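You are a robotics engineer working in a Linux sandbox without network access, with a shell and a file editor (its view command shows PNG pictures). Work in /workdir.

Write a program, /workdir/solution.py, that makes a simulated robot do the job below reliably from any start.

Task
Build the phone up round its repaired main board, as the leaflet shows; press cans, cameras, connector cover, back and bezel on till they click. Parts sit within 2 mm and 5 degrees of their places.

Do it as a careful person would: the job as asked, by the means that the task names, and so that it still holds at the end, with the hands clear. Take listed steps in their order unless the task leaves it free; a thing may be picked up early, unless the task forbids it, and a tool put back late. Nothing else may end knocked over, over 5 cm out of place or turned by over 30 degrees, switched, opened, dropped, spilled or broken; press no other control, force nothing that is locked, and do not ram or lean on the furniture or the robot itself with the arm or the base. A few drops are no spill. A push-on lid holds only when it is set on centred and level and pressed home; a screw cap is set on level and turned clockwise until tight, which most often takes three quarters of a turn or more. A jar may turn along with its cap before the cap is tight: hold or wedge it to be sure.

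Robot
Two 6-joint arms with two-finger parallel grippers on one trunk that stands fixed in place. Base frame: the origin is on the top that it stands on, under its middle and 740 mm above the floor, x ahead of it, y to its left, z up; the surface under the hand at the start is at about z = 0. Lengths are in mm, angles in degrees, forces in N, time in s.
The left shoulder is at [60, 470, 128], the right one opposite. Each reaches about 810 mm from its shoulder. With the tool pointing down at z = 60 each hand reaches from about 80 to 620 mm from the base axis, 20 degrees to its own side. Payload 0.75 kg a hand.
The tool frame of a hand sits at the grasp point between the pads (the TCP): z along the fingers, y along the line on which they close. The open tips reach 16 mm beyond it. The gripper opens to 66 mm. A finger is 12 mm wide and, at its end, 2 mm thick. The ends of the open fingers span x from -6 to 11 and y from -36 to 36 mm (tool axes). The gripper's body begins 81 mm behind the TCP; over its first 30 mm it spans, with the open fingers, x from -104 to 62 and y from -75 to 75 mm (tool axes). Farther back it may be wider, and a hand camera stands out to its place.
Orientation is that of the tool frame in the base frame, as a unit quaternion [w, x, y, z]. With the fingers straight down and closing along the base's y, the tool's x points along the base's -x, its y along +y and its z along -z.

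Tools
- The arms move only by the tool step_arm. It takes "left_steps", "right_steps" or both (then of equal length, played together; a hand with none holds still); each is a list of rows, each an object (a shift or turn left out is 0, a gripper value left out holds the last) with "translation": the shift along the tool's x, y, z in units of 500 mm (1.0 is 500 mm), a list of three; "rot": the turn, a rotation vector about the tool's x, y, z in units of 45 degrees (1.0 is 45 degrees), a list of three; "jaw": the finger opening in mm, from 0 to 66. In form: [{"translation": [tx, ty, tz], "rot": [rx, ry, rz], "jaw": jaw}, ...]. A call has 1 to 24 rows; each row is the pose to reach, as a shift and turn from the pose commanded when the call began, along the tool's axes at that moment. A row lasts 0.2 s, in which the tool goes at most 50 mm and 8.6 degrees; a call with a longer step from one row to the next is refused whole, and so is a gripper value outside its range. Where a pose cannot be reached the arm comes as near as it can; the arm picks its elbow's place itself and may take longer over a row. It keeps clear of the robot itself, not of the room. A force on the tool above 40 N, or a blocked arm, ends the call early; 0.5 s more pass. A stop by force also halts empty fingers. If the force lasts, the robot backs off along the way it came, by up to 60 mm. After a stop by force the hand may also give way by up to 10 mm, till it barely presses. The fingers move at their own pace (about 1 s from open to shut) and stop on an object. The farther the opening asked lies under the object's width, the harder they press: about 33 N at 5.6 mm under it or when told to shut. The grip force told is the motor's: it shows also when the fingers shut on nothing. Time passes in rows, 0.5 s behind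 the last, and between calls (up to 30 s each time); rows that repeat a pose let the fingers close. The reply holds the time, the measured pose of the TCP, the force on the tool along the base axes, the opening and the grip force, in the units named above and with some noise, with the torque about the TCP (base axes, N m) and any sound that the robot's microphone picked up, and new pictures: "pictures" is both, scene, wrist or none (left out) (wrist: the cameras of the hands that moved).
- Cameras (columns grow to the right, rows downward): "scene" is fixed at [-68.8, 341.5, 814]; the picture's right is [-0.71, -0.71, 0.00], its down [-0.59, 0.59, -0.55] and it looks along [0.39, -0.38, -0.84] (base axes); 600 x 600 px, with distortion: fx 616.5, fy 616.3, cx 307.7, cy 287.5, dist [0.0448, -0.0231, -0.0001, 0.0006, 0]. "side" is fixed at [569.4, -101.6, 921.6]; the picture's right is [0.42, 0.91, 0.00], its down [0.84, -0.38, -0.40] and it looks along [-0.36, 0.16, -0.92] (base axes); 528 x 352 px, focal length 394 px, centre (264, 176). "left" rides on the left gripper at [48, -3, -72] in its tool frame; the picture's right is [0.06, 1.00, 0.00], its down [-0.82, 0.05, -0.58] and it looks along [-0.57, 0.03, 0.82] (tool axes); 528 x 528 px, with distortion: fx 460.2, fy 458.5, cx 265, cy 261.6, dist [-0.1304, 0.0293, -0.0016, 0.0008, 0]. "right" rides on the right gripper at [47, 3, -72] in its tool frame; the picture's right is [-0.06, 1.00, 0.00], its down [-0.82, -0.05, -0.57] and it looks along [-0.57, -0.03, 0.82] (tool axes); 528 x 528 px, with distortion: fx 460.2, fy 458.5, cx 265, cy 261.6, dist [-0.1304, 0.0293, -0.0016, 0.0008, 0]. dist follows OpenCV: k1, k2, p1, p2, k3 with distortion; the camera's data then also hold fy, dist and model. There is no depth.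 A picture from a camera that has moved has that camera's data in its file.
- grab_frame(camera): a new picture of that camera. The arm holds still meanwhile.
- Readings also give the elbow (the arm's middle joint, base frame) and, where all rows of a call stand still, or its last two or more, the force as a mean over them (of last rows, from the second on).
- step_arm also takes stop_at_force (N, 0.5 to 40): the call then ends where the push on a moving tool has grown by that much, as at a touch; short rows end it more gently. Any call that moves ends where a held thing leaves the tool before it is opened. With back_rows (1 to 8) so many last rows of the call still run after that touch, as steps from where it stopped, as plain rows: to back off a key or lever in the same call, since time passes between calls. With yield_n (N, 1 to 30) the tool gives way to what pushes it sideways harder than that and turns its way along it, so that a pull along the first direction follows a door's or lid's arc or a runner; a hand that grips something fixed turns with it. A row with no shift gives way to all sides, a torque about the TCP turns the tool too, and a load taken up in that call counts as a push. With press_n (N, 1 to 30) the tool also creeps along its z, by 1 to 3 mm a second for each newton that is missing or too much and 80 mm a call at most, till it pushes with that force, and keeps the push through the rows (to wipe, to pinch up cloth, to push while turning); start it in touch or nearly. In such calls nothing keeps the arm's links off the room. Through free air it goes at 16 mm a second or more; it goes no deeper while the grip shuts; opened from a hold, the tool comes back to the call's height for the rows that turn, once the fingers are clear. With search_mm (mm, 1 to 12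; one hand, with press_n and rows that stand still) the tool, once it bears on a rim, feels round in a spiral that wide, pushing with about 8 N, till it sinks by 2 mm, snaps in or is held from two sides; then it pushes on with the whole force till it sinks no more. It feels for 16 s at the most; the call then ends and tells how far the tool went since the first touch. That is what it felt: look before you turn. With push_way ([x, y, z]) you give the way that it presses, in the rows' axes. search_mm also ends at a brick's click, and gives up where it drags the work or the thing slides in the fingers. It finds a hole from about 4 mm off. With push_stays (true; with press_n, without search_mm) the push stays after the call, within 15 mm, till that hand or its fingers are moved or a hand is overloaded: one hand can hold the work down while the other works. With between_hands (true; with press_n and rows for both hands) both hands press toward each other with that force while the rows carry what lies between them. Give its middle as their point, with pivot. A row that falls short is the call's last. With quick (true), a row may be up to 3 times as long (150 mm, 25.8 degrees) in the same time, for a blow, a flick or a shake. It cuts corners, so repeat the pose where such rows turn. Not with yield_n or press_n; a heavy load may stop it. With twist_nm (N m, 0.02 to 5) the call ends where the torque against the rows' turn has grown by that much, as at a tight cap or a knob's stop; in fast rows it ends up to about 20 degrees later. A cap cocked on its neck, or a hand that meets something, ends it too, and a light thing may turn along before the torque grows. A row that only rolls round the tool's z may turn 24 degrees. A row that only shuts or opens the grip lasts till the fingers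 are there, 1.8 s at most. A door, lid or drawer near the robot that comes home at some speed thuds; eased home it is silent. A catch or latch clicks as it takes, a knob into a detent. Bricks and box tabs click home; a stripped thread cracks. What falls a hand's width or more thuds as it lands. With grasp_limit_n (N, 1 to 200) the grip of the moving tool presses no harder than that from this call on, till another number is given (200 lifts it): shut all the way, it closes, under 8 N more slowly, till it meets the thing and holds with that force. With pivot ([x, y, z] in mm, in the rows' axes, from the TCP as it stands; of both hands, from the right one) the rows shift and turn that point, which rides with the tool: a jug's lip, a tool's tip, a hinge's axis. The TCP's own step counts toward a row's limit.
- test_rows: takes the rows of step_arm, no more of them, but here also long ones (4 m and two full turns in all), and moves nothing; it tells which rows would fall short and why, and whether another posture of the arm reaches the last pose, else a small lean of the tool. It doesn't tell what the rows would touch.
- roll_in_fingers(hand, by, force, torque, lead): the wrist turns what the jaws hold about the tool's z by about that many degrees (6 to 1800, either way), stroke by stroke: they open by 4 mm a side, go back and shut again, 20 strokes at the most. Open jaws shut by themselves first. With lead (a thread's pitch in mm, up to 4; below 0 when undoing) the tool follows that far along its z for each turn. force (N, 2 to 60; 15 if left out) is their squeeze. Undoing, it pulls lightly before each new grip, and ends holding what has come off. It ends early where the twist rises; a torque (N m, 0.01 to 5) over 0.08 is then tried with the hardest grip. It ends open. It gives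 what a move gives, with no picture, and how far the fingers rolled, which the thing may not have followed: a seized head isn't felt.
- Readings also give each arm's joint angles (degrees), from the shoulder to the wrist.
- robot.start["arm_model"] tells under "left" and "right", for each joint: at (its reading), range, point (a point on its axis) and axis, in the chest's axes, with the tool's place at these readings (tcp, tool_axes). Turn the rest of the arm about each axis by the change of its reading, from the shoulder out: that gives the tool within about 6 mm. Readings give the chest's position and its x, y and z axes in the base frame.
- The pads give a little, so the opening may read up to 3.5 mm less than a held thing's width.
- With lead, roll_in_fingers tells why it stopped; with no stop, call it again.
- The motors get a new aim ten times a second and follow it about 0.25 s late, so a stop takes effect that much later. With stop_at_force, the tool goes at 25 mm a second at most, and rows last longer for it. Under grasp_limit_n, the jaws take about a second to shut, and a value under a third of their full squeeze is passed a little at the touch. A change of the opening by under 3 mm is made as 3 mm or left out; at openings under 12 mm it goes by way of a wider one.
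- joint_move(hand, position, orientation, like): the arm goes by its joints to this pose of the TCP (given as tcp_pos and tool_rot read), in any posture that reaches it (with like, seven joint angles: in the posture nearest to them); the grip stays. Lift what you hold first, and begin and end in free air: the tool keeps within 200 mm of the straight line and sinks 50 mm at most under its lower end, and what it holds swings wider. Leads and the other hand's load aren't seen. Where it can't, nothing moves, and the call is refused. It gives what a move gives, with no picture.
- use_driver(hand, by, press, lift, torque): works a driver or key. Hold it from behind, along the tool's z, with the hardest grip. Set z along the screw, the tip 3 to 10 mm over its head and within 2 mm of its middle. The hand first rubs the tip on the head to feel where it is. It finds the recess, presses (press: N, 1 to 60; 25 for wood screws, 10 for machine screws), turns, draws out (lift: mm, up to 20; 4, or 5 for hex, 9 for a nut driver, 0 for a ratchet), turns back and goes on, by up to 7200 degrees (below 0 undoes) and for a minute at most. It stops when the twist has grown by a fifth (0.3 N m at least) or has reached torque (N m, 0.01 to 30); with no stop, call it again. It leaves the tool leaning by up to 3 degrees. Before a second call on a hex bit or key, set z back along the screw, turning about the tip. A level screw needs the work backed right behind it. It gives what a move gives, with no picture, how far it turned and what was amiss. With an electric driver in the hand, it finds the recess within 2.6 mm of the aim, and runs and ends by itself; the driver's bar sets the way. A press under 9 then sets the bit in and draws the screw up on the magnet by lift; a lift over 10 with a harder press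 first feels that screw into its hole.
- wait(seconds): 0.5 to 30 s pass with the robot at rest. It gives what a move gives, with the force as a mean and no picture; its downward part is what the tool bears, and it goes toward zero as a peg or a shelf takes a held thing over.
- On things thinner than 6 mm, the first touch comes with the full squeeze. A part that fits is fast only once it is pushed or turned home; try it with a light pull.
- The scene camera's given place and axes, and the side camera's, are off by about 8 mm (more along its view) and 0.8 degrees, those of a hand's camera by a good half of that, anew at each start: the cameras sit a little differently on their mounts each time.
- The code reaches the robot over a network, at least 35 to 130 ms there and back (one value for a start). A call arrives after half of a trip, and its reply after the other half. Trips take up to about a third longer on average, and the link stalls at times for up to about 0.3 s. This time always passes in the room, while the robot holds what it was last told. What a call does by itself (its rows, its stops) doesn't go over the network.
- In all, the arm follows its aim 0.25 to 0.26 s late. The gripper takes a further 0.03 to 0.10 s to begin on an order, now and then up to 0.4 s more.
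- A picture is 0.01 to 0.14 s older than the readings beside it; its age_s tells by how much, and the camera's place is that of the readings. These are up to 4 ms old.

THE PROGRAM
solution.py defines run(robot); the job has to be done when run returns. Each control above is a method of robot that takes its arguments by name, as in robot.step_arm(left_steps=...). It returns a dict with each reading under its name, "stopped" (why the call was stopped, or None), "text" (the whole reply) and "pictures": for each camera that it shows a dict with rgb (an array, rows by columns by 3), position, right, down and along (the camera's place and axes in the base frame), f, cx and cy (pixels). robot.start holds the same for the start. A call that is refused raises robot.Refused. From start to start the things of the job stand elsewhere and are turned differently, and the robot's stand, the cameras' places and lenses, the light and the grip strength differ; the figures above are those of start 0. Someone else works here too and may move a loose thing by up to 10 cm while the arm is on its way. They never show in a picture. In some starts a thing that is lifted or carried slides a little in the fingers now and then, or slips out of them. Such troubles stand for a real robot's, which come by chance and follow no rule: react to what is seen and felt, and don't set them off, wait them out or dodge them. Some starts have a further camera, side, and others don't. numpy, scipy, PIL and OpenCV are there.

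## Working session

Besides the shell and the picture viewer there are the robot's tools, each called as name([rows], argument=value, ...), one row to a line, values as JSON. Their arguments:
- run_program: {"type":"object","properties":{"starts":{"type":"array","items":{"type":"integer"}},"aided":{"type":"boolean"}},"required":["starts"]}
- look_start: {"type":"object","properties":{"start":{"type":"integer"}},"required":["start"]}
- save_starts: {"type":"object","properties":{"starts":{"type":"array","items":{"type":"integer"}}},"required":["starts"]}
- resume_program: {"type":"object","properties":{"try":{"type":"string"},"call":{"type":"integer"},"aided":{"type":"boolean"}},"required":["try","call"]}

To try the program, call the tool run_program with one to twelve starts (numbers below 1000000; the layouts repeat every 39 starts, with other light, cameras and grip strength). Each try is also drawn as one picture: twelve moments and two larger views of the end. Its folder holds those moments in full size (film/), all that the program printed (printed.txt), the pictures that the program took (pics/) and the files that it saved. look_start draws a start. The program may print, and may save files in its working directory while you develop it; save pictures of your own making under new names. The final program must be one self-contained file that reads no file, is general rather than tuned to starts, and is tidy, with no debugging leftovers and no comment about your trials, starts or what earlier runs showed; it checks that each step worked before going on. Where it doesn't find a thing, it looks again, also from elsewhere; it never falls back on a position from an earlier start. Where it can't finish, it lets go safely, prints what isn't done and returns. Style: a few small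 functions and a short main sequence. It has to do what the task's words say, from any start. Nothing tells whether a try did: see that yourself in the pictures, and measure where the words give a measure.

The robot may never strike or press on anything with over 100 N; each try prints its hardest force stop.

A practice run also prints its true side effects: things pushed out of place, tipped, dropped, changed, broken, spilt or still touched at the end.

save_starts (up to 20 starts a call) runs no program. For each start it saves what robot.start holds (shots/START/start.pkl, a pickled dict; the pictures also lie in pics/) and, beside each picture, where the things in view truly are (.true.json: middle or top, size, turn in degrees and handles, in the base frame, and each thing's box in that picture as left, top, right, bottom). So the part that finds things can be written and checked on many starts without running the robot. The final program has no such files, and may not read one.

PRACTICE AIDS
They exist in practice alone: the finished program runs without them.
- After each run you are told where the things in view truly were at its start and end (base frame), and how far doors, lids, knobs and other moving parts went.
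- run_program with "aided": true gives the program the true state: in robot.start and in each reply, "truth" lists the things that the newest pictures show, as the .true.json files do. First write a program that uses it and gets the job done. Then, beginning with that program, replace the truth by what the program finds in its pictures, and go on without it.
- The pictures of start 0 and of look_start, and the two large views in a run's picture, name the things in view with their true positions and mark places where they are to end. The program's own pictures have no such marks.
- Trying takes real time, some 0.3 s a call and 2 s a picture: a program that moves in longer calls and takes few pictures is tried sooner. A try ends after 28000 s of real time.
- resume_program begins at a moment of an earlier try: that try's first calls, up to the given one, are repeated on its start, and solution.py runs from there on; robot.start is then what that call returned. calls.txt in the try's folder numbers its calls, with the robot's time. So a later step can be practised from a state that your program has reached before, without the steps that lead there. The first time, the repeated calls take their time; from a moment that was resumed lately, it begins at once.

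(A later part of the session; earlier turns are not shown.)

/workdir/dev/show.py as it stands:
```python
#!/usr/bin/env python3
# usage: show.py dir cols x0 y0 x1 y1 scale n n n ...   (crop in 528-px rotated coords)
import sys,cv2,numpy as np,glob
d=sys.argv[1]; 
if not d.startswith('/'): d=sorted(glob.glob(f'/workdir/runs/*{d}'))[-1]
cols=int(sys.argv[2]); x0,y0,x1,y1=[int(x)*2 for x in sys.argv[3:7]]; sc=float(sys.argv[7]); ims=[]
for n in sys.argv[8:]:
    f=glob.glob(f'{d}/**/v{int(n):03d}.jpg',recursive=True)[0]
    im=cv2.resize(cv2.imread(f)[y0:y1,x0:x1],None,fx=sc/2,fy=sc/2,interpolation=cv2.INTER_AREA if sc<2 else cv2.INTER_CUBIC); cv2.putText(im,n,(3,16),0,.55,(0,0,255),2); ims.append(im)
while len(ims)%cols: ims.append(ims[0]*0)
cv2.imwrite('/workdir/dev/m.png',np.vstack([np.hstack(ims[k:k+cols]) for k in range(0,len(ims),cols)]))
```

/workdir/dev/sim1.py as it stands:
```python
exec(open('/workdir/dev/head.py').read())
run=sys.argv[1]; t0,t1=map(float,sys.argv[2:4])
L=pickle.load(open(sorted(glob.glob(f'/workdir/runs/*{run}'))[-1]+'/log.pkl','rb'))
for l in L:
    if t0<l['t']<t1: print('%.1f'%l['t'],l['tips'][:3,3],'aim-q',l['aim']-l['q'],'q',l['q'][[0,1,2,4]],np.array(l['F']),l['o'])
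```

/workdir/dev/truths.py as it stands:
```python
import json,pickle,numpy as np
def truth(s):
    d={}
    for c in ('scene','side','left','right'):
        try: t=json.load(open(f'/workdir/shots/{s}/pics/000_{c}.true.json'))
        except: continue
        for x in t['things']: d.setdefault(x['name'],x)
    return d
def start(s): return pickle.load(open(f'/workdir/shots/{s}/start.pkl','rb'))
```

```bash
cd /workdir && awk '/== pick .*connector/{p=1} p{print; n++} n>110{exit}' runs/048_start69/full.txt | cut -c1-200
```

```text
== pick t=555 connector cover left
  v069 left mat         n 296 share 0.73 [-1.01 -0.23  0.28 -0.01  0.07  0.01] sd [1.37 1.22 0.88 0.16] 0.3s g0
  v069 connector cover  n  80 share 0.89 [ 0.02  0.01 -0.04  0.   -0.   -0.17] sd [1.66 1.66 0.25 2.92] 0.2s g0
  v070 left mat         n 298 share 0.68 [ 0.2  -0.04  0.12  0.03  0.05  0.01] sd [0.21 0.23 0.29 0.1 ] 0.0s g0
  v070 connector cover  n  82 share 0.86 [ 0.13  0.03 -0.04 -0.01  0.    0.31] sd [0.42 0.43 0.18 1.16] 0.1s g0
  settle 6s [-0.21  1.72 -9.06  0.55  0.18  0.41] -> [ 0.03  0.    0.12  0.62 -0.06 -0.01]
  settle 6s [ 0.03  0.   -4.88  0.62 -0.06 -0.01] -> [ 0.44  0.11 -0.17  0.79  0.27 -0.19]
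  v071 left mat         n 259 share 0.70 [ 0.12 -0.07  0.01  0.03  0.02 -0.01] sd [0.19 0.19 0.22 0.08] 0.0s g0
  v071 connector cover  n  81 share 0.80 [-0.01 -0.15 -0.05 -0.02  0.01 -0.06] sd [0.32 0.34 0.15 0.9 ] 0.1s g0
  settle 0s [ 0.33 -0.08 -0.14  0.81  0.27 -0.24] -> [ 0.33 -0.08 -0.14  0.81  0.27 -0.24]
== pinch t=578 connector cover left
  v072 left mat         n 216 share 0.70 [-0.01 -0.01 -0.04  0.01  0.03 -0.02] sd [0.14 0.17 0.18 0.07] 0.0s g0
  v072 connector cover  n  51 share 0.67 [-0.    0.17  0.   -0.02  0.02 -0.03] sd [0.16 0.36 0.14 0.49] 0.1s g0
  ok held connector cover 19.8 [ 0.02 -0.33 -0.44] tilt 16
  v073 left mat         n 282 share 0.68 [ 0.04 -0.1  -0.09 -0.03 -0.01  0.01] sd [0.18 0.17 0.19 0.07] 0.0s g0
  v073 connector cover  n  52 share 0.87 [-0.    0.08  0.01 -0.21  0.11 -0.08] sd [0.19 0.18 0.17 0.53] 0.0s g0
== place t=585 connector cover left
  v074 jig              n  83 share 0.97 [-0.15  0.21 -0.03  0.01  0.01  0.01] sd [0.54 0.46 0.67 0.09] 0.1s g0
  v074 frame            n 243 share 0.74 [ 0.14  0.12 -0.   -0.02  0.02 -0.1 ] sd [0.23 0.27 0.15 0.23] 0.1s g1
  v074 main board       n 335 share 0.51 [-0.01 -0.46 -0.03  0.02 -0.02  0.1 ] sd [0.22 0.23 0.12 0.27] 0.1s g0
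  v074 connector cover  n  53 share 0.76 [-0.    0.04  0.01 -0.08  0.02 -0.01] sd [0.19 0.15 0.16 0.48] 0.0s g1
  v074 connector cover  n  53 share 0.89 [ 0.   -0.01  0.21  0.67  0.08 -0.01] sd [0.28 0.25 1.51 0.7 ] 0.1s g0
  v075 jig              n  86 share 0.98 [-0.    0.12 -0.03  0.02 -0.02  0.  ] sd [0.19 0.21 0.21 0.08] 0.0s g1
  v075 frame            n 255 share 0.60 [ 0.04 -0.01  0.01 -0.01  0.01 -0.  ] sd [0.1  0.13 0.11 0.13] 0.1s g2
  v075 main board       n 205 share 0.59 [-0.01 -0.07 -0.02  0.01 -0.    0.01] sd [0.22 0.11 0.1  0.2 ] 0.1s g0
  v075 connector cover  n  53 share 0.60 [-0.   -0.   -0.02 -0.09  0.   -0.  ] sd [0.19 0.15 0.16 0.47] 0.0s g0
  v075 connector cover  n  53 share 0.63 [-0.    0.01 -0.12 -0.43  0.08 -0.  ] sd [0.28 0.25 1.51 0.68] 0.1s g0
  settle 4s [ 1.17  0.83 -7.2  -0.01 -0.12  0.07] -> [-0.02 -0.37 -0.17  0.16 -0.12 -0.22]
  v076 jig              n  87 share 0.94 [-0.01  0.03 -0.04 -0.01 -0.02 -0.01] sd [0.17 0.16 0.17 0.08] 0.0s g2
  v076 frame            n 250 share 0.53 [-0.01 -0.05  0.01 -0.01  0.01 -0.02] sd [0.09 0.11 0.1  0.12] 0.1s g0
  v076 main board       n 109 share 0.42 [ 0.   -0.01 -0.    0.01  0.   -0.01] sd [0.21 0.1  0.09 0.18] 0.1s g0
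  v076 connector cover  n  53 share 0.83 [-0.   -0.01 -0.01 -0.    0.03 -0.01] sd [0.19 0.15 0.16 0.45] 0.0s g0
  settle 10s [ 0.09 -0.27 -1.3   0.13 -0.11 -0.23] -> [-0.12 -0.15  0.21  0.12 -0.   -0.1 ]
  v077 jig              n  87 share 0.96 [ 0.02  0.07 -0.01  0.01 -0.01 -0.01] sd [0.15 0.15 0.15 0.07] 0.0s g2
  v077 frame            n 247 share 0.39 [ 0.01 -0.02  0.02 -0.01  0.    0.  ] sd [0.08 0.1  0.1  0.1 ] 0.0s g2
  v077 main board       n  97 share 0.12 [ 0.   -0.01 -0.    0.    0.   -0.01] sd [0.22 0.11 0.09 0.18] 0.1s g0
  v077 connector cover  n  26 share 0.71 [-0.    0.01 -0.   -0.07 -0.01  0.01] sd [0.19 0.15 0.16 0.44] 0.0s g2
  v077 connector cover  n  26 share 0.87 [ 0.   -0.07 -2.86  0.32  0.03 -0.  ] sd [0.28 0.25 1.51 0.67] 0.1s g2
  ok slid connector cover [ 0.   -0.07 -2.86  0.32  0.03 -0.  ]
  settle 3s [ 0.02 -0.17  0.44  0.08  0.31 -0.1 ] -> [ 0.09 -0.05  0.25  0.08  0.32 -0.1 ]
  v078 jig              n 207 share 0.92 [ 0.31  0.08  0.08  0.02 -0.08 -0.01] sd [0.18 0.16 0.19 0.07] 0.1s g0
  v078 frame            n 349 share 0.59 [-0.16 -0.19 -0.   -0.    0.    0.08] sd [0.22 0.23 0.12 0.23] 0.1s g0
  v078 main board       n 387 share 0.73 [-0.38  0.09  0.02 -0.    0.01 -0.17] sd [0.3  0.23 0.1  0.29] 0.1s g2
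  v078 connector cover  n  82 share 0.43 [ 0.1   0.6   0.21 -0.11 -0.22  0.99] sd [1.   1.01 0.71 2.51] 0.1s g0
connector cover: the connector cover is not where it should be
== recover t=619 connector cover left
  v079 jig              n 448 share 0.80 [-0.17 -0.19 -0.14 -0.04  0.02  0.02] sd [0.56 0.49 0.57 0.1 ] 0.2s g2
  v080 jig              n 376 share 0.79 [ 0.2   0.07  0.12  0.01 -0.04  0.02] sd [0.27 0.26 0.34 0.08] 0.1s g0
  v080 frame            n1012 share 0.64 [-0.07 -0.31  0.03 -0.   -0.    0.09] sd [0.72 0.72 0.17 0.71] 0.3s g2
  v081 jig              n 400 share 0.86 [-0.02  0.04  0.    0.    0.01 -0.02] sd [0.32 0.3  0.34 0.09] 0.1s g0
  v081 frame            n 736 share 0.72 [-0.08  0.02  0.01 -0.01  0.    0.02] sd [0.16 0.2  0.19 0.17] 0.1s g2
  v082 jig              n 353 share 0.80 [ 0.08  0.03  0.05 -0.   -0.01  0.01] sd [0.36 0.4  0.34 0.11] 0.1s g0
  v082 frame            n 909 share 0.65 [ 0.05 -0.01  0.02 -0.01 -0.01  0.03] sd [0.13 0.13 0.13 0.13] 0.1s g2
  v083 left mat         n 636 share 0.55 [ 0.24 -0.35  0.13 -0.07 -0.05 -0.04] sd [0.5  0.46 0.46 0.12] 0.1s g0
== confirm t=640 connector cover right
  v084 jig              n 322 share 0.92 [ 0.16  0.07 -0.12  0.01 -0.01  0.04] sd [0.65 0.66 0.96 0.12] 0.2s g0
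  v084 frame            n 574 share 0.68 [ 0.01 -0.04  0.02  0.01 -0.    0.01] sd [0.13 0.14 0.23 0.12] 0.1s g0
  v084 connector cover  n  78 share 0.79 [-0.18  0.16  0.11  0.14 -0.07 13.5 ] sd [1.54 1.54 0.55 5.  ] 0.2s g0
  v085 jig              n 260 share 0.95 [-0.17  0.   -0.05 -0.    0.04 -0.01] sd [0.83 0.77 0.31 0.1 ] 0.2s g0
  v085 frame            n 397 share 0.65 [ 0.01  0.01  0.03 -0.01  0.01 -0.  ] sd [0.1  0.12 0.19 0.09] 0.1s g0
  v085 connector cover  n  70 share 0.86 [ 0.04 -0.01  0.19  0.43 -0.12  0.46] sd [0.14 0.16 0.52 0.84] 0.0s g0
confirm connector cover True [337. -50.  27.] -> [337.2 -49.9  27.2] tilt 0 t=645
== choose_grip t=645 connector cover right
connector cover: the connector cover cannot be gripped where it lies
== recover t=645 connector cover right
  v086 jig              n 526 share 0.85 [-0.07 -0.53 -0.14 -0.07 -0.    0.1 ] sd [0.46 0.43 0.35 0.1 ] 0.1s g0
  v087 jig              n 469 share 0.88 [ 0.03  0.02 -0.07  0.   -0.01  0.01] sd [0.27 0.25 0.23 0.08] 0.1s g0
  v087 frame            n1074 share 0.70 [-0.1  -0.   -0.01 -0.    0.   -0.03] sd [0.71 0.71 0.17 0.7 ] 0.2s g2
  v088 jig              n 408 share 0.93 [-0.27  0.27  0.14  0.08  0.07 -0.01] sd [0.33 0.33 0.22 0.09] 0.1s g0
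  v088 frame            n 796 share 0.73 [-0.01 -0.07  0.04 -0.   -0.   -0.03] sd [0.14 0.17 0.18 0.14] 0.1s g0
  v089 jig              n 367 share 0.89 [-0.14 -0.1  -0.25 -0.02  0.03  0.03] sd [0.37 0.4  0.24 0.11] 0.1s g0
  v089 frame            n1067 share 0.72 [-0.02  0.04 -0.02 -0.01  0.   -0.  ] sd [0.12 0.12 0.15 0.11] 0.1s g0
  v090 left mat         n 638 share 0.61 [-0.04 -0.24 -0.07 -0.04  0.01  0.02] sd [0.56 0.55 0.65 0.13] 0.1s g0
== confirm t=670 connector cover right
  v091 jig              n 331 share 0.91 [ 0.35  0.13  0.06 -0.01 -0.03 -0.08] sd [0.6  0.63 0.89 0.13] 0.1s g0
  v091 frame            n 563 share 0.68 [-0.01 -0.03  0.02  0.    0.   -0.02] sd [0.12 0.13 0.21 0.1 ] 0.1s g0
  v091 connector cover  n  69 share 0.88 [ 0.01 -0.1   0.09  0.28  0.04  1.24] sd [1.54 1.54 0.55 5.  ] 0.1s g0
  v092 jig              n 264 share 0.94 [-0.26 -0.14  0.01  0.01  0.03  0.05] sd [0.25 0.26 0.24 0.1 ] 0.1s g0
  v092 frame            n 397 share 0.64 [ 0.03 -0.01  0.02 -0.    0.01  0.01] sd [0.09 0.1  0.16 0.08] 0.1s g1
  v092 connector cover  n  68 share 0.87 [-0.02 -0.02  0.    0.26  0.11 -0.07] sd [0.13 0.15 0.51 0.74] 0.0s g0
confirm connector cover True [337. -50.  27.] -> [336.9 -50.1  27.2] tilt 0 t=675
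== choose_grip t=675 connector cover right
connector cover: the connector cover cannot be gripped where it lies
== recover t=675 connector cover right
  v093 jig              n 543 share 0.84 [ 0.03 -0.14 -0.15 -0.02 -0.01  0.02] sd [0.38 0.36 0.32 0.09] 0.1s g0
  v094 jig              n 466 share 0.87 [ 0.1   0.12 -0.07  0.02 -0.02  0.01] sd [0.26 0.24 0.23 0.08] 0.1s g0
  v094 frame            n1073 share 0.69 [ 0.    0.06 -0.01 -0.   -0.    0.05] sd [0.71 0.71 0.17 0.7 ] 0.2s g0
  v095 jig              n 407 share 0.92 [-0.08  0.03  0.07  0.02  0.02 -0.01] sd [0.27 0.27 0.21 0.09] 0.1s g0
  v095 frame            n 792 share 0.74 [-0.01 -0.1   0.04  0.   -0.   -0.04] sd [0.13 0.16 0.17 0.14] 0.1s g0
  v096 jig              n 369 share 0.90 [-0.21  0.27  0.05  0.07  0.05  0.01] sd [0.28 0.32 0.21 0.11] 0.1s g0
  v096 frame            n1067 share 0.72 [-0.05 -0.01  0.01 -0.   -0.   -0.02] sd [0.11 0.12 0.13 0.11] 0.1s g1
  v097 left mat         n 637 share 0.61 [-0.1   0.12  0.21  0.01 -0.01  0.02] sd [0.56 0.55 0.64 0.12] 0.1s g0
== confirm t=700 connector cover right
  v098 jig              n 322 share 0.91 [ 0.07  0.02  0.14  0.01 -0.   -0.02] sd [0.59 0.62 0.9  0.13] 0.1s g0
  v098 frame            n 577 share 0.68 [-0.01 -0.    0.01  0.   -0.   -0.01] sd [0.12 0.13 0.22 0.1 ] 0.1s g0
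  v098 connector cover  n  68 share 0.90 [0.02 0.03 0.1  0.25 0.08 0.23] sd [1.54 1.54 0.55 5.  ] 0.1s g0
  v099 jig              n 263 share 0.94 [-0.07 -0.22 -0.12 -0.01 -0.01  0.03] sd [0.24 0.25 0.23 0.1 ] 0.1s g0
  v099 frame            n 397 share 0.64 [ 0.03  0.01  0.02 -0.    0.    0.01] sd [0.09 0.1  0.16 0.08] 0.1s g1
  v099 connector cover  n  69 share 0.91 [ 0.01 -0.01  0.09  0.42 -0.02 -0.29] sd [0.13 0.15 0.51 0.78] 0.0s g0
confirm connector cover True [337. -50.  27.] -> [336.9 -50.   27.2] tilt 0 t=706
== choose_grip t=706 connector cover right
connector cover: the connector cover cannot be gripped where it lies
== recover t=706 connector cover right
  v100 jig              n 543 share 0.85 [-0.28 -0.16 -0.04 -0.02  0.04  0.02] sd [0.36 0.34 0.31 0.09] 0.1s g0
  v101 jig              n 472 share 0.86 [ 0.21  0.19 -0.05  0.03 -0.04 -0.02] sd [0.26 0.24 0.22 0.08] 0.1s g0
  v101 frame            n1072 share 0.69 [ 0.01  0.14 -0.01 -0.    0.   -0.03] sd [0.71 0.71 0.16 0.7 ] 0.2s g0
  v102 jig              n 407 share 0.93 [ 0.19  0.08 -0.01  0.01 -0.03 -0.01] sd [0.26 0.26 0.21 0.09] 0.1s g0
  v102 frame            n 800 share 0.74 [ 0.03 -0.07  0.02 -0.    0.   -0.01] sd [0.13 0.16 0.16 0.14] 0.1s g0
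  v103 jig              n 369 share 0.90 [ 0.06  0.19 -0.1   0.04 -0.    0.04] sd [0.26 0.31 0.2  0.1 ] 0.1s g0
  v103 frame            n1071 share 0.72 [ 0.01 -0.02  0.   -0.    0.    0.03] sd [0.11 0.12 0.13 0.11] 0.1s g0
  v104 left mat         n 637 share 0.61 [ 0.08  0.11  0.06  0.01 -0.01 -0.  ] sd [0.56 0.55 0.64 0.12] 0.1s g0
```

```bash
cd /workdir && python3 dev/show.py 048_start71 3 64 180 464 528 1.3 1 2 3 4 5 6 && cp dev/m.png dev/m71.png; python3 dev/show.py 048_start69 3 150 180 380 400 2.4 74 75 76 77 78 84; python3 dev/sim1.py 048_start69 596 620
```

```text
596.1 [337.05 -50.06  31.13] aim-q [ 0.07  0.06 -0.05 -0.09 -0.15 -0.02] q [66.42 48.22 50.18 75.49] [-2.6  5.9 -3.5] 19.8
597.1 [336.94 -50.53  31.13] aim-q [ 0.21  0.54 -0.19 -0.2  -0.23  0.09] q [66.42 48.12 50.38 75.2 ] [-0.3  0.2  2. ] 19.8
597.9 [336.84 -50.63  31.23] aim-q [ 0.08  0.27 -0.2  -0.17 -0.01 -0.11] q [66.43 48.13 50.34 75.23] [-0.8  3.5 -1.5] 19.8
599.1 [336.83 -50.6   31.25] aim-q [ 0.06  0.31  0.23 -0.2  -0.46 -0.01] q [66.43 48.13 50.34 75.23] [ 2.6 -4.5  1. ] 19.8
600.1 [336.94 -51.53  31.36] aim-q [ 0.01  0.28  0.56 -0.15 -0.62 -0.02] q [66.48 48.23 50.14 75.18] [ 1.3 -4.7  1.4] 19.8
601.1 [336.94 -51.53  31.26] aim-q [-0.07  0.18  0.68 -0.14 -0.66 -0.08] q [66.48 48.24 50.15 75.16] [ 2.9 -5.1  1.2] 19.8
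602.1 [336.94 -51.53  31.26] aim-q [-0.08  0.08  0.8  -0.14 -0.68 -0.09] q [66.48 48.24 50.15 75.16] [-0.5  0.7  0.6] 19.8
603.0 [336.94 -51.53  30.96] aim-q [-0.1  -0.01  0.88 -0.14 -0.68 -0.11] q [66.48 48.25 50.19 75.12] [  6.2 -14.1   3.7] 19.8
604.0 [336.94 -51.43  30.96] aim-q [-0.1  -0.29  0.92 -0.12 -0.45 -0.18] q [66.47 48.22 50.24 75.1 ] [ 1.  -1.7 -1.1] 19.8
605.0 [336.94 -51.34  30.96] aim-q [-0.1  -0.25  0.95 -0.12 -0.52 -0.16] q [66.47 48.2  50.29 75.07] [-0.2 -1.3 -1. ] 19.8
606.0 [337.02 -50.21  29.54] aim-q [-0.03 -0.15  0.65 -0.19 -0.45 -0.1 ] q [66.39 48.12 50.68 74.89] [  8.6 -19.5   2.3] 19.8
607.0 [337.05 -50.51  29.55] aim-q [ 0.09  0.42  0.29 -0.11 -0.58  0.05] q [66.44 48.16 50.62 74.88] [-4.9 12.6 -0.7] 19.8
608.0 [337.05 -50.71  29.76] aim-q [ 0.07  0.26  0.36 -0.11 -0.48  0.12] q [66.45 48.19 50.53 74.93] [-5.5 12.  -0.9] 19.8
608.7 [337.05 -50.71  29.76] aim-q [ 0.    0.05  0.46 -0.09 -0.4   0.02] q [66.45 48.19 50.53 74.93] [ 3.9 -8.1  1.3] 19.8
610.1 [337.04 -50.68  29.65] aim-q [ 0.02  0.17  0.29 -0.09 -0.35  0.03] q [66.45 48.2  50.54 74.92] [ 2.6 -6.9  1.6] 19.8
611.0 [337.04 -50.68  29.76] aim-q [ 0.03  0.16  0.2  -0.08 -0.25  0.01] q [66.45 48.19 50.53 74.93] [-1.7  6.7 -2.9] 19.8
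612.0 [336.94 -50.78  29.96] aim-q [ 0.02  0.18  0.29 -0.09 -0.35  0.03] q [66.46 48.2  50.48 74.98] [-1.6  5.3 -1.9] 19.8
613.7 [337.05 -50.    29.25] aim-q [ 0.04  0.25 -0.01 -0.07 -0.14 -0.13] q [66.42 48.04 50.91 74.72] [ 0.8 -1.1 -1.6] 22.7
616.0 [335.82 -49.44  53.81] aim-q [-0.02  0.17 -0.36 -0.18  0.07 -0.13] q [66.45 46.96 48.19 78.5 ] [-5.  13.6 -5.2] 22.7
618.3 [335.59 -49.67  53.9 ] aim-q [ 0.    0.21 -0.4  -0.34  0.13 -0.09] q [66.43 46.92 48.23 78.43] [ 3.5 -8.2  2.4] 66.0
619.0 [335.69 -49.57  53.8 ] aim-q [ 0.01  0.22 -0.44 -0.34  0.17 -0.08] q [66.41 46.9  48.27 78.4 ] [ 2.4 -8.4  2.5] 66.0
```

View /workdir/dev/m71.png

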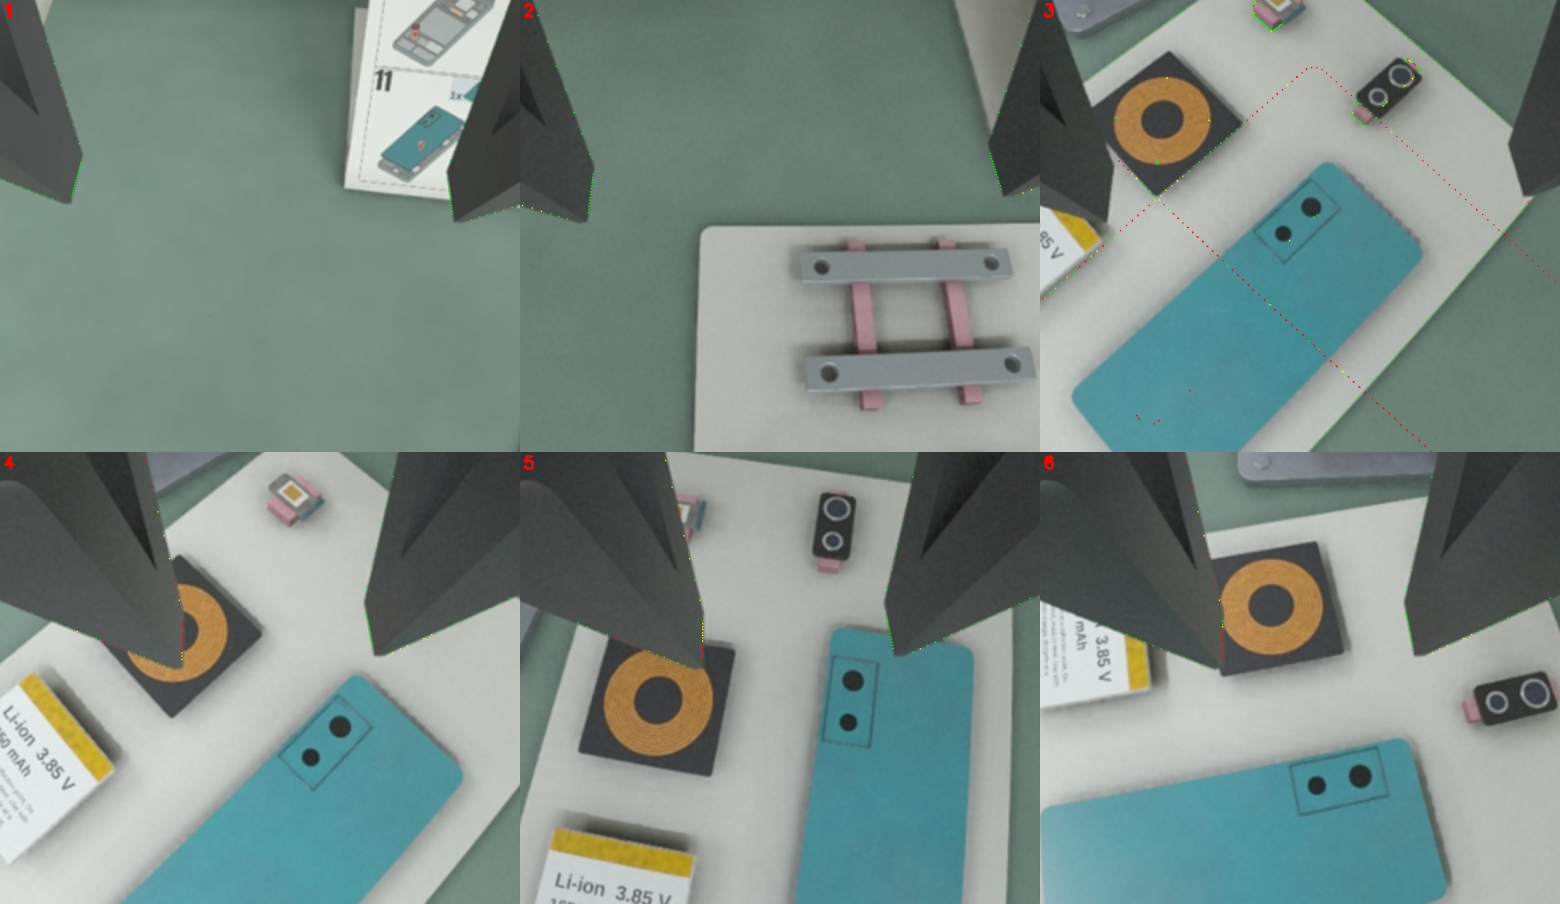

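View /workdir/dev/m.png

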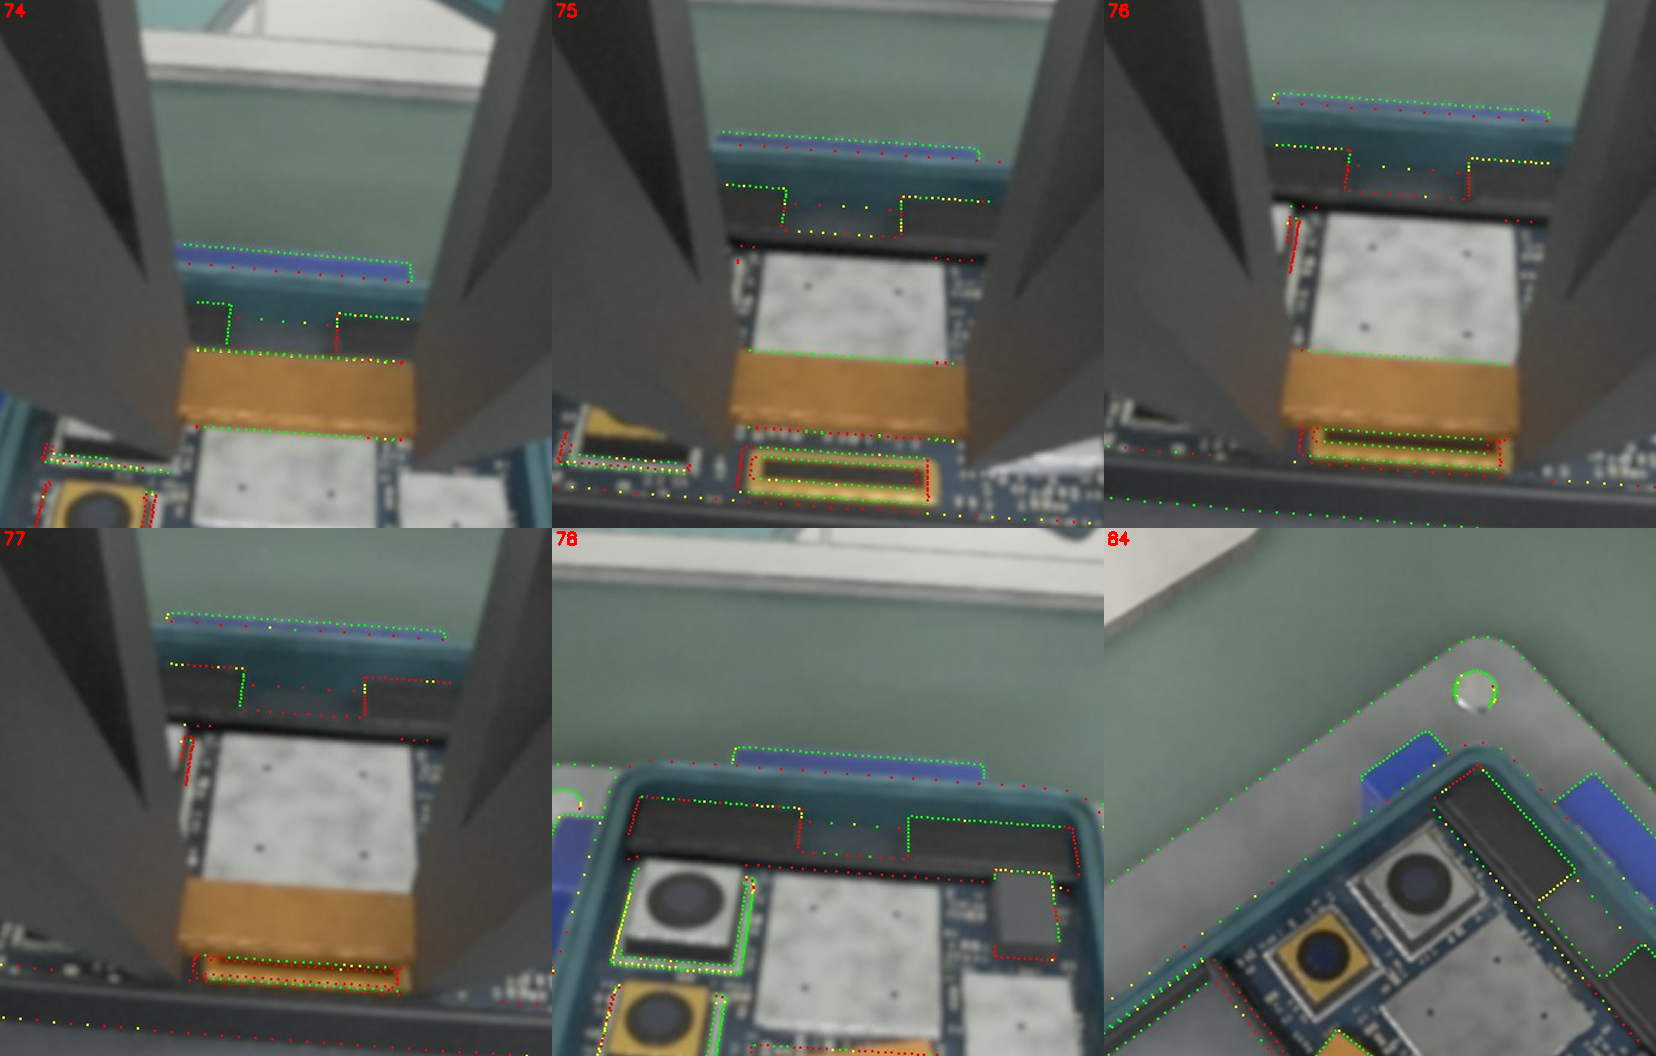

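```bash
cd /workdir && awk '/== place .*connector/{p=1} p{print; n++} n>75{exit}' runs/048_start64/full.txt | cut -c1-200 | grep -v 'jig  '; cat dev/head.py; cat dev/st3.py
```

```text
== place t=583 connector cover left
  v074 frame            n 281 share 0.72 [-0.18 -0.08  0.04 -0.01 -0.01 -0.1 ] sd [0.23 0.26 0.16 0.23] 0.1s g0
  v074 main board       n 363 share 0.84 [ 0.01 -0.09 -0.    0.01 -0.    0.01] sd [0.23 0.23 0.13 0.27] 0.1s g0
  v074 connector cover  n  52 share 0.90 [ 0.   -0.   -0.01 -0.03 -0.01  0.  ] sd [0.19 0.12 0.17 0.42] 0.0s g0
  v075 frame            n 281 share 0.65 [-0.05  0.02  0.03 -0.02  0.   -0.04] sd [0.11 0.14 0.13 0.14] 0.1s g2
  v075 main board       n 242 share 0.80 [-0.    0.04 -0.01 -0.    0.   -0.03] sd [0.09 0.11 0.11 0.2 ] 0.1s g0
  v075 connector cover  n  52 share 0.89 [ 0.   -0.01  0.01  0.06  0.    0.  ] sd [0.19 0.12 0.17 0.4 ] 0.0s g0
  settle 6s [ -0.84  -0.2  -10.     0.39   0.29   0.09] -> [-0.49  0.51 -2.62  0.07  0.19  0.12]
  v076 frame            n 289 share 0.65 [-0.03 -0.02  0.01 -0.02  0.01 -0.03] sd [0.09 0.11 0.11 0.11] 0.1s g1
  v076 main board       n 158 share 0.81 [ 0.01 -0.03 -0.01  0.01  0.    0.  ] sd [0.07 0.09 0.1  0.18] 0.1s g0
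  v076 connector cover  n  52 share 0.83 [ 0.   -0.    0.01  0.06 -0.01  0.01] sd [0.19 0.11 0.17 0.39] 0.0s g0
  settle 14s [-0.55  0.83 -3.73  0.2   0.36  0.11] -> [-0.2   0.   -0.15  0.34  0.12 -0.17]
  v077 frame            n 280 share 0.62 [-0.   -0.03  0.01 -0.01  0.01 -0.02] sd [0.07 0.09 0.1  0.1 ] 0.1s g0
  v077 main board       n  88 share 0.78 [ 0.   -0.02 -0.    0.01  0.   -0.01] sd [0.07 0.08 0.09 0.15] 0.1s g0
  v077 connector cover  n  52 share 0.94 [ 0.   -0.    0.01  0.04  0.01 -0.  ] sd [0.19 0.11 0.16 0.38] 0.0s g0
  settle 17s [-0.15  0.16 -0.41  0.33  0.18 -0.09] -> [ 0.42  0.2  -0.11  0.42  0.05  0.17]
  v078 frame            n 382 share 0.73 [-0.1   0.18  0.01  0.    0.   -0.1 ] sd [0.22 0.23 0.13 0.22] 0.1s g1
  v078 main board       n 424 share 0.84 [ 0.04 -0.03 -0.01 -0.01  0.01  0.01] sd [0.22 0.23 0.11 0.27] 0.1s g2
  v078 connector cover  n  57 share 0.85 [ 0.05  0.29  0.17 -0.03 -0.14  0.34] sd [1.   1.01 0.71 2.51] 0.1s g0
  ok placed connector cover on main board [ 0.05  0.29  0.17 -0.03 -0.14  0.33]
== press t=636 connector cover left
  v079 frame            n 345 share 0.68 [ 0.08 -0.06  0.01 -0.   -0.    0.01] sd [0.24 0.24 0.15 0.24] 0.1s g2
  v079 main board       n 392 share 0.80 [ 0.06  0.05 -0.01 -0.    0.   -0.08] sd [0.23 0.25 0.13 0.28] 0.1s g1
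  v079 connector cover  n  77 share 0.84 [ 0.05 -0.11  0.08  0.29  0.04  0.1 ] sd [0.24 0.37 0.55 0.98] 0.0s g0
  v080 frame            n 300 share 0.63 [ 0.04 -0.05  0.03 -0.01 -0.    0.03] sd [0.13 0.12 0.13 0.11] 0.1s g1
  v080 main board       n 391 share 0.75 [-0.03 -0.06  0.01 -0.    0.   -0.01] sd [0.09 0.11 0.12 0.17] 0.1s g2
  v080 connector cover  n  55 share 0.73 [ 0.03 -0.03 -0.01  0.14  0.14  0.  ] sd [0.17 0.12 0.38 0.58] 0.0s g0
  settle 6s [ -1.31   1.02 -11.93   0.18   0.25  -0.25] -> [-0.49  0.46  0.05  0.33  0.03 -0.19]
  settle 11s [-0.49  0.46 -2.25  0.33  0.03 -0.19] -> [-0.28  0.14  0.45  0.33  0.02 -0.15]
  v push [ 0  0 -4] [-0.1  0.  -0.2] [-4.9, 6.5, 2.3]
  v push [ 0  0 -8] [-0.1  0.1 -0.6] [-7.4, 8.5, 6.6]
  v push [  0   0 -12] [-0.33  0.28 -1.12] [13.3, -19.1, 18.7]
  v push [  0   0 -16] [-0.29  0.38 -1.18] [13.8, -18.8, 22.6]
  v push [  0   0 -20] [-0.49  0.48 -1.18] [0.6, -0.5, 18.1]
  v push [  0   0 -24] [-0.46  0.6  -1.36] [4.8, -6.2, 23.7]
  !! t=678.8 stopped in row 4 (left hand): the force on the tool passed its limit at 40 N (the readings []
connector cover: stopped in row 4 (left hand): the force on the tool passed its limit at 40 N (the readings are from after the stop)
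== recover t=679 connector cover left
  v082 frame            n1065 share 0.75 [-0.15 -0.39 -0.01  0.    0.    0.07] sd [0.71 0.71 0.18 0.71] 0.2s g2
  v083 frame            n 843 share 0.71 [-0.09  0.02  0.02 -0.    0.   -0.04] sd [0.14 0.16 0.17 0.14] 0.1s g0
  v084 frame            n1034 share 0.73 [ 0.04  0.03 -0.    0.   -0.    0.02] sd [0.13 0.12 0.13 0.12] 0.1s g0
  v085 left mat         n 644 share 0.62 [ 0.05 -0.03  0.03 -0.02 -0.01  0.02] sd [0.36 0.47 0.46 0.11] 0.1s g0
== confirm t=696 connector cover left
  v086 frame            n 462 share 0.72 [ 0.08  0.09 -0.03 -0.   -0.01  0.01] sd [0.15 0.15 0.19 0.1 ] 0.1s g0
  v086 connector cover  n  80 share 0.75 [-0.29  0.14 -0.09  0.2   0.24 -0.27] sd [1.55 1.55 0.56 5.  ] 0.2s g0
  v087 frame            n 426 share 0.73 [-0.05  0.04  0.02 -0.   -0.   -0.01] sd [0.11 0.13 0.16 0.09] 0.1s g2
  v087 connector cover  n  80 share 0.60 [-0.12 -0.04 -0.04 -0.18 -1.01 -0.27] sd [0.34 0.18 0.54 0.9 ] 0.0s g0
confirm connector cover True [390.   5.  27.] -> [390.6   5.   27.6] tilt 0 t=700
== press t=700 connector cover left
  v088 frame            n 354 share 0.68 [ 0.07  0.08  0.01 -0.   -0.    0.01] sd [0.23 0.23 0.16 0.22] 0.1s g1
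  v088 connector cover  n  79 share 0.83 [-0.19 -0.27 -0.02  0.01  0.01  0.38] sd [0.73 0.74 0.16 1.52] 0.1s g0
  v089 frame            n 306 share 0.68 [-0.03  0.03  0.03 -0.   -0.   -0.01] sd [0.13 0.13 0.13 0.11] 0.1s g0
  v089 connector cover  n  66 share 0.85 [ 0.02 -0.05 -0.01  0.01  0.02 -0.09] sd [0.15 0.1  0.15 0.54] 0.0s g0
  settle 5s [ -1.18   1.05 -14.72   0.52   0.46   0.11] -> [-0.37 -0.29  0.78  0.03  0.2  -0.  ]
  settle 6s [-0.37 -0.29 -1.52  0.03  0.2  -0.  ] -> [-0.08 -0.07 -0.33  0.08  0.3   0.02]
  v push [ 0  0 -4] [-0.41  0.3  -1.7 ] [3.8, -5.3, 4.6]
  v push [ 0  0 -8] [-0.93  0.88 -1.81] [-3.8, 4.1, 8.8]
  v push [  0   0 -12] [-1.03  0.98 -2.21] [-0.9, 1.9, 13.2]
  !! t=731.9  ['heard: snap']
  v push [  0   0 -16] [-0.82  0.76 -2.79] [0.4, -1.4, 16.2]
  v push [0. 0. 0.] [0.21 0.3  1.1 ] [-9.7, 13.0, -4.2]
import cv2, json, pickle, glob, time, sys
import numpy as np
np.set_printoptions(precision=2,suppress=True,linewidth=200)
sys.path.insert(0,'/workdir/dev')
from truths import truth,start
for _f in sorted(glob.glob('/workdir/src/[0-8]*.py')): exec(compile(open(_f).read(),_f,'exec'))
def load(f):
    j=json.load(open(f[:-4]+'.json')); j['rgb']=cv2.imread(f)[:,:,::-1].copy(); return j
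def save(ims,cols=None,f='/workdir/dev/m.png'):
    cols=cols or len(ims); H=max(i.shape[0] for i in ims);W=max(i.shape[1] for i in ims); rows=(len(ims)+cols-1)//cols
    M=np.zeros((rows*H,cols*W,3),np.uint8)
    for k,i in enumerate(ims): M[k//cols*H:k//cols*H+i.shape[0],k%cols*W:k%cols*W+i.shape[1]]=i
    cv2.imwrite(f,M[:,:,::-1])
def looks(run):
    d=sorted(glob.glob(f'/workdir/runs/*{run}'))[-1]; L=pickle.load(open(d+'/looks.pkl','rb'))
    P=[f for f in sorted(glob.glob(d+'/pics/*.png'),key=lambda f:int(f.split('/')[-1].split('_')[0])) if not f.endswith(('scene.png','side.png')) and '/000_' not in f]
    for l in L: l['file']=P[l['pic']-1]
    return L
def viewof(l):
    v=View(load(l['file']))
    if 'clear' in l: v.clear=cv2.imdecode(l['clear'],0)
    return v
def rectify(l,name,origin,u,v,ur,vr,px,gamma=.6):
    """plane in thing's frame; returns image with ticks each mm"""
    V=View(load(l['file'])); U,W=np.meshgrid(np.arange(*ur,1/px),np.arange(*vr,1/px))
    P=np.array(origin)+U[...,None]*np.array(u)+W[...,None]*np.array(v)
    im=cv2.remap(load(l['file'])['rgb'],V.pixels(carry(l['scene'][name],P)).astype(np.float32),None,cv2.INTER_CUBIC)
    im=(255*(im/im.max())**gamma).astype(np.uint8)
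    for a in range(int(np.ceil(ur[0])),int(ur[1])+1): x=int((a-ur[0])*px); cv2.line(im,(x,0),(x,9 if a%5==0 else 4),(255,0,0),1)
    for a in range(int(np.ceil(vr[0])),int(vr[1])+1): y=int((a-vr[0])*px); cv2.line(im,(0,y),(9 if a%5==0 else 4,y),(255,0,0),1)
    return im
from head import *
import re,collections
D=collections.defaultdict(list); P=collections.defaultdict(list)
for f in sorted(sum([glob.glob(f'/workdir/runs/{r}_*/full.txt') for r in sys.argv[1:]],[])):
    last=None
    for l in open(f):
        m=re.search(r'placed (.*) on (frame|main board|battery|back) \[(.*)\]',l)
        if m:
            v=np.array(m[3].split(),float); h=BODIES[m[1]].half-1; c=np.array([(u*h[0],w*h[1],0) for u in (-1,1) for w in (-1,1)])
            d=carry(twist(v),c)-c; D[m[1]].append([norm(v[:2]),norm(d[:,:2],axis=1).max(),v[2],d[:,2].max(),np.abs(v[3:5]).max(),abs(v[5])])
        m=re.search(r'v push \[(.*?)\] \[(.*?)\] \[(.*?)\]',l)
        if m and float(m[1].split()[2])!=0: prev=last; last=norm(np.array(m[3].replace(',',' ').split(),float))
        m=re.search(r'ok pressed (.*) (left|right) \[(\d+)',l)
        if m: P[m[1]].append((int(m[3]),round(prev)))
for n,d in D.items():
    d=np.array(d); print('%-16s'%n,len(d),'median',np.median(d,0),'max',d.max(0),'lift top3',np.sort(d[:,3])[-3:])
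for n,p in P.items(): print(n,sorted(p)[-8:],'max reading before click',max(x[1] for x in p))
```

```bash
cd /workdir/dev && python3 st3.py 038 039 048
```

```text
main board       33 median [ 0.29  0.41 -0.24 -0.08  0.2   0.12] max [0.49 0.72 0.19 0.31 0.39 0.95] lift top3 [0.22 0.26 0.31]
large can        33 median [0.21 0.26 0.44 0.52 0.34 0.12] max [0.41 0.5  0.64 0.78 0.65 0.91] lift top3 [0.66 0.68 0.78]
small can        33 median [0.37 0.49 0.33 0.37 0.23 0.31] max [1.14 1.68 0.68 0.7  0.51 4.37] lift top3 [0.52 0.67 0.7 ]
large camera     33 median [ 0.33  0.47 -0.1  -0.02  0.44  0.39] max [0.64 0.87 0.32 0.39 1.22 2.21] lift top3 [0.17 0.28 0.39]
small camera     33 median [0.38 0.41 0.04 0.07 0.16 0.37] max [1.23 1.31 0.29 0.32 0.69 1.78] lift top3 [0.24 0.3  0.32]
connector cover  32 median [0.33 0.39 0.41 0.41 0.11 0.26] max [1.21 1.22 0.49 0.55 0.37 1.42] lift top3 [0.52 0.53 0.55]
coin motor       32 median [ 0.3   0.3  -0.15 -0.12  0.2   0.  ] max [ 0.57  0.57 -0.03 -0.01  0.41  0.02] lift top3 [-0.04 -0.03 -0.01]
earpiece         32 median [ 0.39  0.45 -0.11 -0.09  0.34  0.27] max [0.75 0.78 0.11 0.15 0.63 1.61] lift top3 [0.03 0.06 0.15]
charging board   30 median [ 0.32  0.53 -0.28 -0.16  0.27  0.49] max [ 1.33  1.39 -0.01  0.15  0.65  1.8 ] lift top3 [-0.06  0.15  0.15]
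loudspeaker      32 median [ 0.27  0.31 -0.28 -0.23  0.16  0.14] max [ 0.58  0.79 -0.06 -0.    0.4   2.04] lift top3 [-0.03 -0.01 -0.  ]
battery          32 median [ 0.21  0.32 -0.32 -0.04  0.47  0.07] max [ 1.05  1.05 -0.02  0.22  0.95  0.76] lift top3 [0.17 0.21 0.22]
coil plate       32 median [ 0.2   0.64 -0.08  0.    0.18  0.68] max [0.54 1.69 0.18 0.84 1.27 2.34] lift top3 [0.27 0.45 0.84]
back             32 median [0.32 0.42 0.89 1.26 0.26 0.07] max [0.66 1.   1.04 1.48 0.39 0.4 ] lift top3 [1.44 1.46 1.48]
bezel            32 median [0.44 0.47 0.58 0.86 0.95 0.16] max [0.75 1.36 0.75 1.11 1.25 1.94] lift top3 [1.05 1.06 1.11]
large can [(16, 19), (16, 19), (16, 21), (16, 21), (16, 24), (16, 25), (20, 16), (20, 20)] max reading before click 28
small can [(20, 17), (20, 19), (20, 22), (20, 23), (20, 28), (24, 21), (24, 26), (28, 23)] max reading before click 28
large camera [(12, 27), (16, 13), (16, 15), (16, 17), (16, 18), (16, 21), (16, 23), (20, 22)] max reading before click 27
small camera [(16, 19), (16, 19), (16, 19), (16, 20), (20, 16), (20, 16), (20, 16), (20, 19)] max reading before click 26
connector cover [(20, 16), (20, 21), (20, 21), (20, 22), (20, 24), (20, 25), (24, 29), (28, 30)] max reading before click 31
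back [(24, 20), (24, 21), (24, 22), (24, 22), (24, 23), (24, 23), (24, 26), (24, 28)] max reading before click 31
bezel [(16, 16), (16, 16), (16, 16), (16, 17), (16, 17), (16, 18), (16, 18), (16, 18)] max reading before click 25
```

```bash
cd /workdir && awk '/== place .*small can/{p=1} p{print; n++} /pressed small can/{exit}' runs/048_start72/full.txt | cut -c1-200 | grep -v 'jig  '; echo; awk '/== slide_in/{p=1} p{print; n++} /== recover/{if(p)exit}' runs/048_start65/full.txt | cut -c1-200 | grep -v 'jig  '
```

```text
== place t=232 small can left
  v038 frame            n 259 share 0.65 [ 0.26 -0.28  0.11  0.01  0.01 -0.02] sd [0.27 0.24 0.22 0.23] 0.0s g1
  v038 main board       n 440 share 0.46 [ 0.    0.   -0.    0.   -0.   -0.05] sd [0.24 0.22 0.19 0.25] 0.1s g0
  v038 small can        n  46 share 0.83 [-0.01 -0.   -0.01 -0.01  0.11  0.01] sd [0.16 0.08 0.17 0.57] 0.0s g0
  v039 frame            n 179 share 0.67 [ 0.04  0.07 -0.1   0.   -0.01 -0.03] sd [0.18 0.12 0.21 0.12] 0.0s g0
  v039 main board       n 475 share 0.43 [-0.01  0.07 -0.01  0.01 -0.   -0.04] sd [0.23 0.08 0.16 0.17] 0.1s g0
  v039 small can        n  46 share 0.88 [-0.   -0.   -0.01 -0.01  0.09  0.01] sd [0.15 0.07 0.17 0.55] 0.0s g0
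  settle 6s [-0.01  0.03 -8.55 -0.09  0.11  0.15] -> [-0.12 -0.44  0.41  0.14  0.19  0.06]
  v040 frame            n 142 share 0.59 [ 0.    0.01 -0.02 -0.   -0.01 -0.01] sd [0.16 0.1  0.18 0.1 ] 0.0s g0
  v040 main board       n 444 share 0.44 [-0.02  0.08  0.    0.02  0.   -0.1 ] sd [0.23 0.08 0.14 0.18] 0.1s g0
  v040 small can        n  46 share 0.90 [ 0.01 -0.    0.01 -0.02 -0.07  0.01] sd [0.15 0.06 0.17 0.53] 0.0s g0
  settle 1s [ 0.08 -0.39 -0.67  0.21  0.16  0.04] -> [-0.21 -0.1  -0.17  0.29  0.25  0.03]
  v041 frame            n 141 share 0.64 [ 0.02  0.02 -0.01 -0.   -0.01 -0.01] sd [0.15 0.09 0.16 0.09] 0.0s g1
  v041 main board       n 435 share 0.41 [-0.02  0.07  0.01  0.02  0.   -0.1 ] sd [0.22 0.08 0.14 0.18] 0.1s g0
  v041 small can        n  46 share 0.90 [ 0.   -0.    0.   -0.02 -0.05  0.01] sd [0.15 0.05 0.17 0.51] 0.0s g0
  settle 0s [-0.07  0.01 -0.09  0.34  0.23  0.01] -> [-0.07  0.01 -0.09  0.34  0.23  0.01]
  v042 frame            n 267 share 0.48 [ 0.13  0.05  0.02 -0.01  0.    0.17] sd [0.24 0.22 0.16 0.22] 0.0s g0
  v042 main board       n 242 share 0.18 [ 0.18 -0.07  0.02 -0.02  0.    0.02] sd [0.31 0.24 0.17 0.28] 0.1s g2
  v042 small can        n  82 share 0.87 [ 0.69  0.63  0.41 -0.5  -0.29  3.39] sd [1.05 1.03 0.72 2.52] 0.1s g0
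  ok placed small can on main board [ 0.63  0.58  0.39 -0.48 -0.28  3.33]
== press t=258 small can left
  v043 frame            n 309 share 0.56 [ 0.05  0.24  0.04 -0.02  0.03 -0.01] sd [0.26 0.26 0.19 0.24] 0.0s g0
  v043 main board       n 751 share 0.39 [ 0.34 -0.14 -0.01  0.01 -0.01 -0.02] sd [0.35 0.32 0.18 0.35] 0.1s g2
  v043 small can        n  67 share 0.89 [-0.22 -0.07  0.24  0.46 -0.01  0.71] sd [0.48 0.35 0.61 1.07] 0.1s g1
  v044 frame            n 298 share 0.56 [-0.04  0.06  0.03 -0.01  0.   -0.  ] sd [0.14 0.16 0.16 0.13] 0.0s g1
  v044 main board       n 759 share 0.37 [ 0.33 -0.1  -0.02 -0.   -0.02 -0.01] sd [0.34 0.28 0.16 0.33] 0.1s g2
  v044 small can        n  66 share 0.88 [-0.03 -0.01  0.07  0.06  0.11  0.14] sd [0.12 0.15 0.31 0.74] 0.0s g2
  settle 10s [ -1.09   0.13 -11.33  -0.38   0.16   0.27] -> [-0.19 -0.38 -1.47  0.03  0.11 -0.16]
  settle 6s [-0.19 -0.38 -3.77  0.03  0.11 -0.16] -> [-0.06 -0.06  0.24 -0.17  0.01 -0.03]
  v push [ 0  0 -4] [-0.08 -1.01 -1.69] [15.5, 19.6, 9.2]
  v push [ 0  0 -8] [-0.08 -1.11 -1.79] [5.7, 8.0, 11.6]
  v push [  0   0 -12] [-0.21 -1.33 -1.99] [-0.5, -1.9, 13.5]
  !! t=299.4  ['heard: snap']
  v push [  0   0 -16] [-0.5  -1.72 -2.49] [9.7, 12.9, 21.9]
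  v push [0. 0. 0.] [-0.1  0.1  0.5] [3.2, 4.4, -1.7]
  ok pressed small can right [16, 49, 2] [0. 0. 0. 0. 0. 0.]

== slide_in t=1074 SIM carrier right
  v148 frame            n 206 share 0.62 [ 0.1   0.21  0.15  0.    0.01 -0.02] sd [0.33 0.29 0.34 0.24] 0.1s g0
  v148 SIM carrier      n 219 share 0.91 [ 0.01  0.   -0.   -0.01  0.    0.02] sd [0.23 0.04 0.15 0.33] 0.0s g0
  v149 frame            n 243 share 0.52 [-0.01  0.01 -0.05  0.   -0.01  0.01] sd [0.31 0.15 0.24 0.2 ] 0.1s g0
  v149 SIM carrier      n 211 share 0.93 [ 0.02 -0.    0.01 -0.02  0.04  0.03] sd [0.21 0.03 0.14 0.26] 0.0s g0
  settle 11s [-0.1   2.34 -4.61 -0.29 -0.04  0.11] -> [ 0.08 -0.04 -0.15 -0.1   0.15  0.01]
  v150 frame            n 237 share 0.43 [-0.01 -0.01 -0.05  0.   -0.01  0.01] sd [0.3  0.13 0.21 0.18] 0.1s g1
  v150 SIM carrier      n 204 share 0.93 [ 0.02 -0.    0.    0.02  0.05  0.02] sd [0.21 0.05 0.17 0.25] 0.0s g0
SIM carrier: it does not go into its slot
== recover t=1097 SIM carrier right
```

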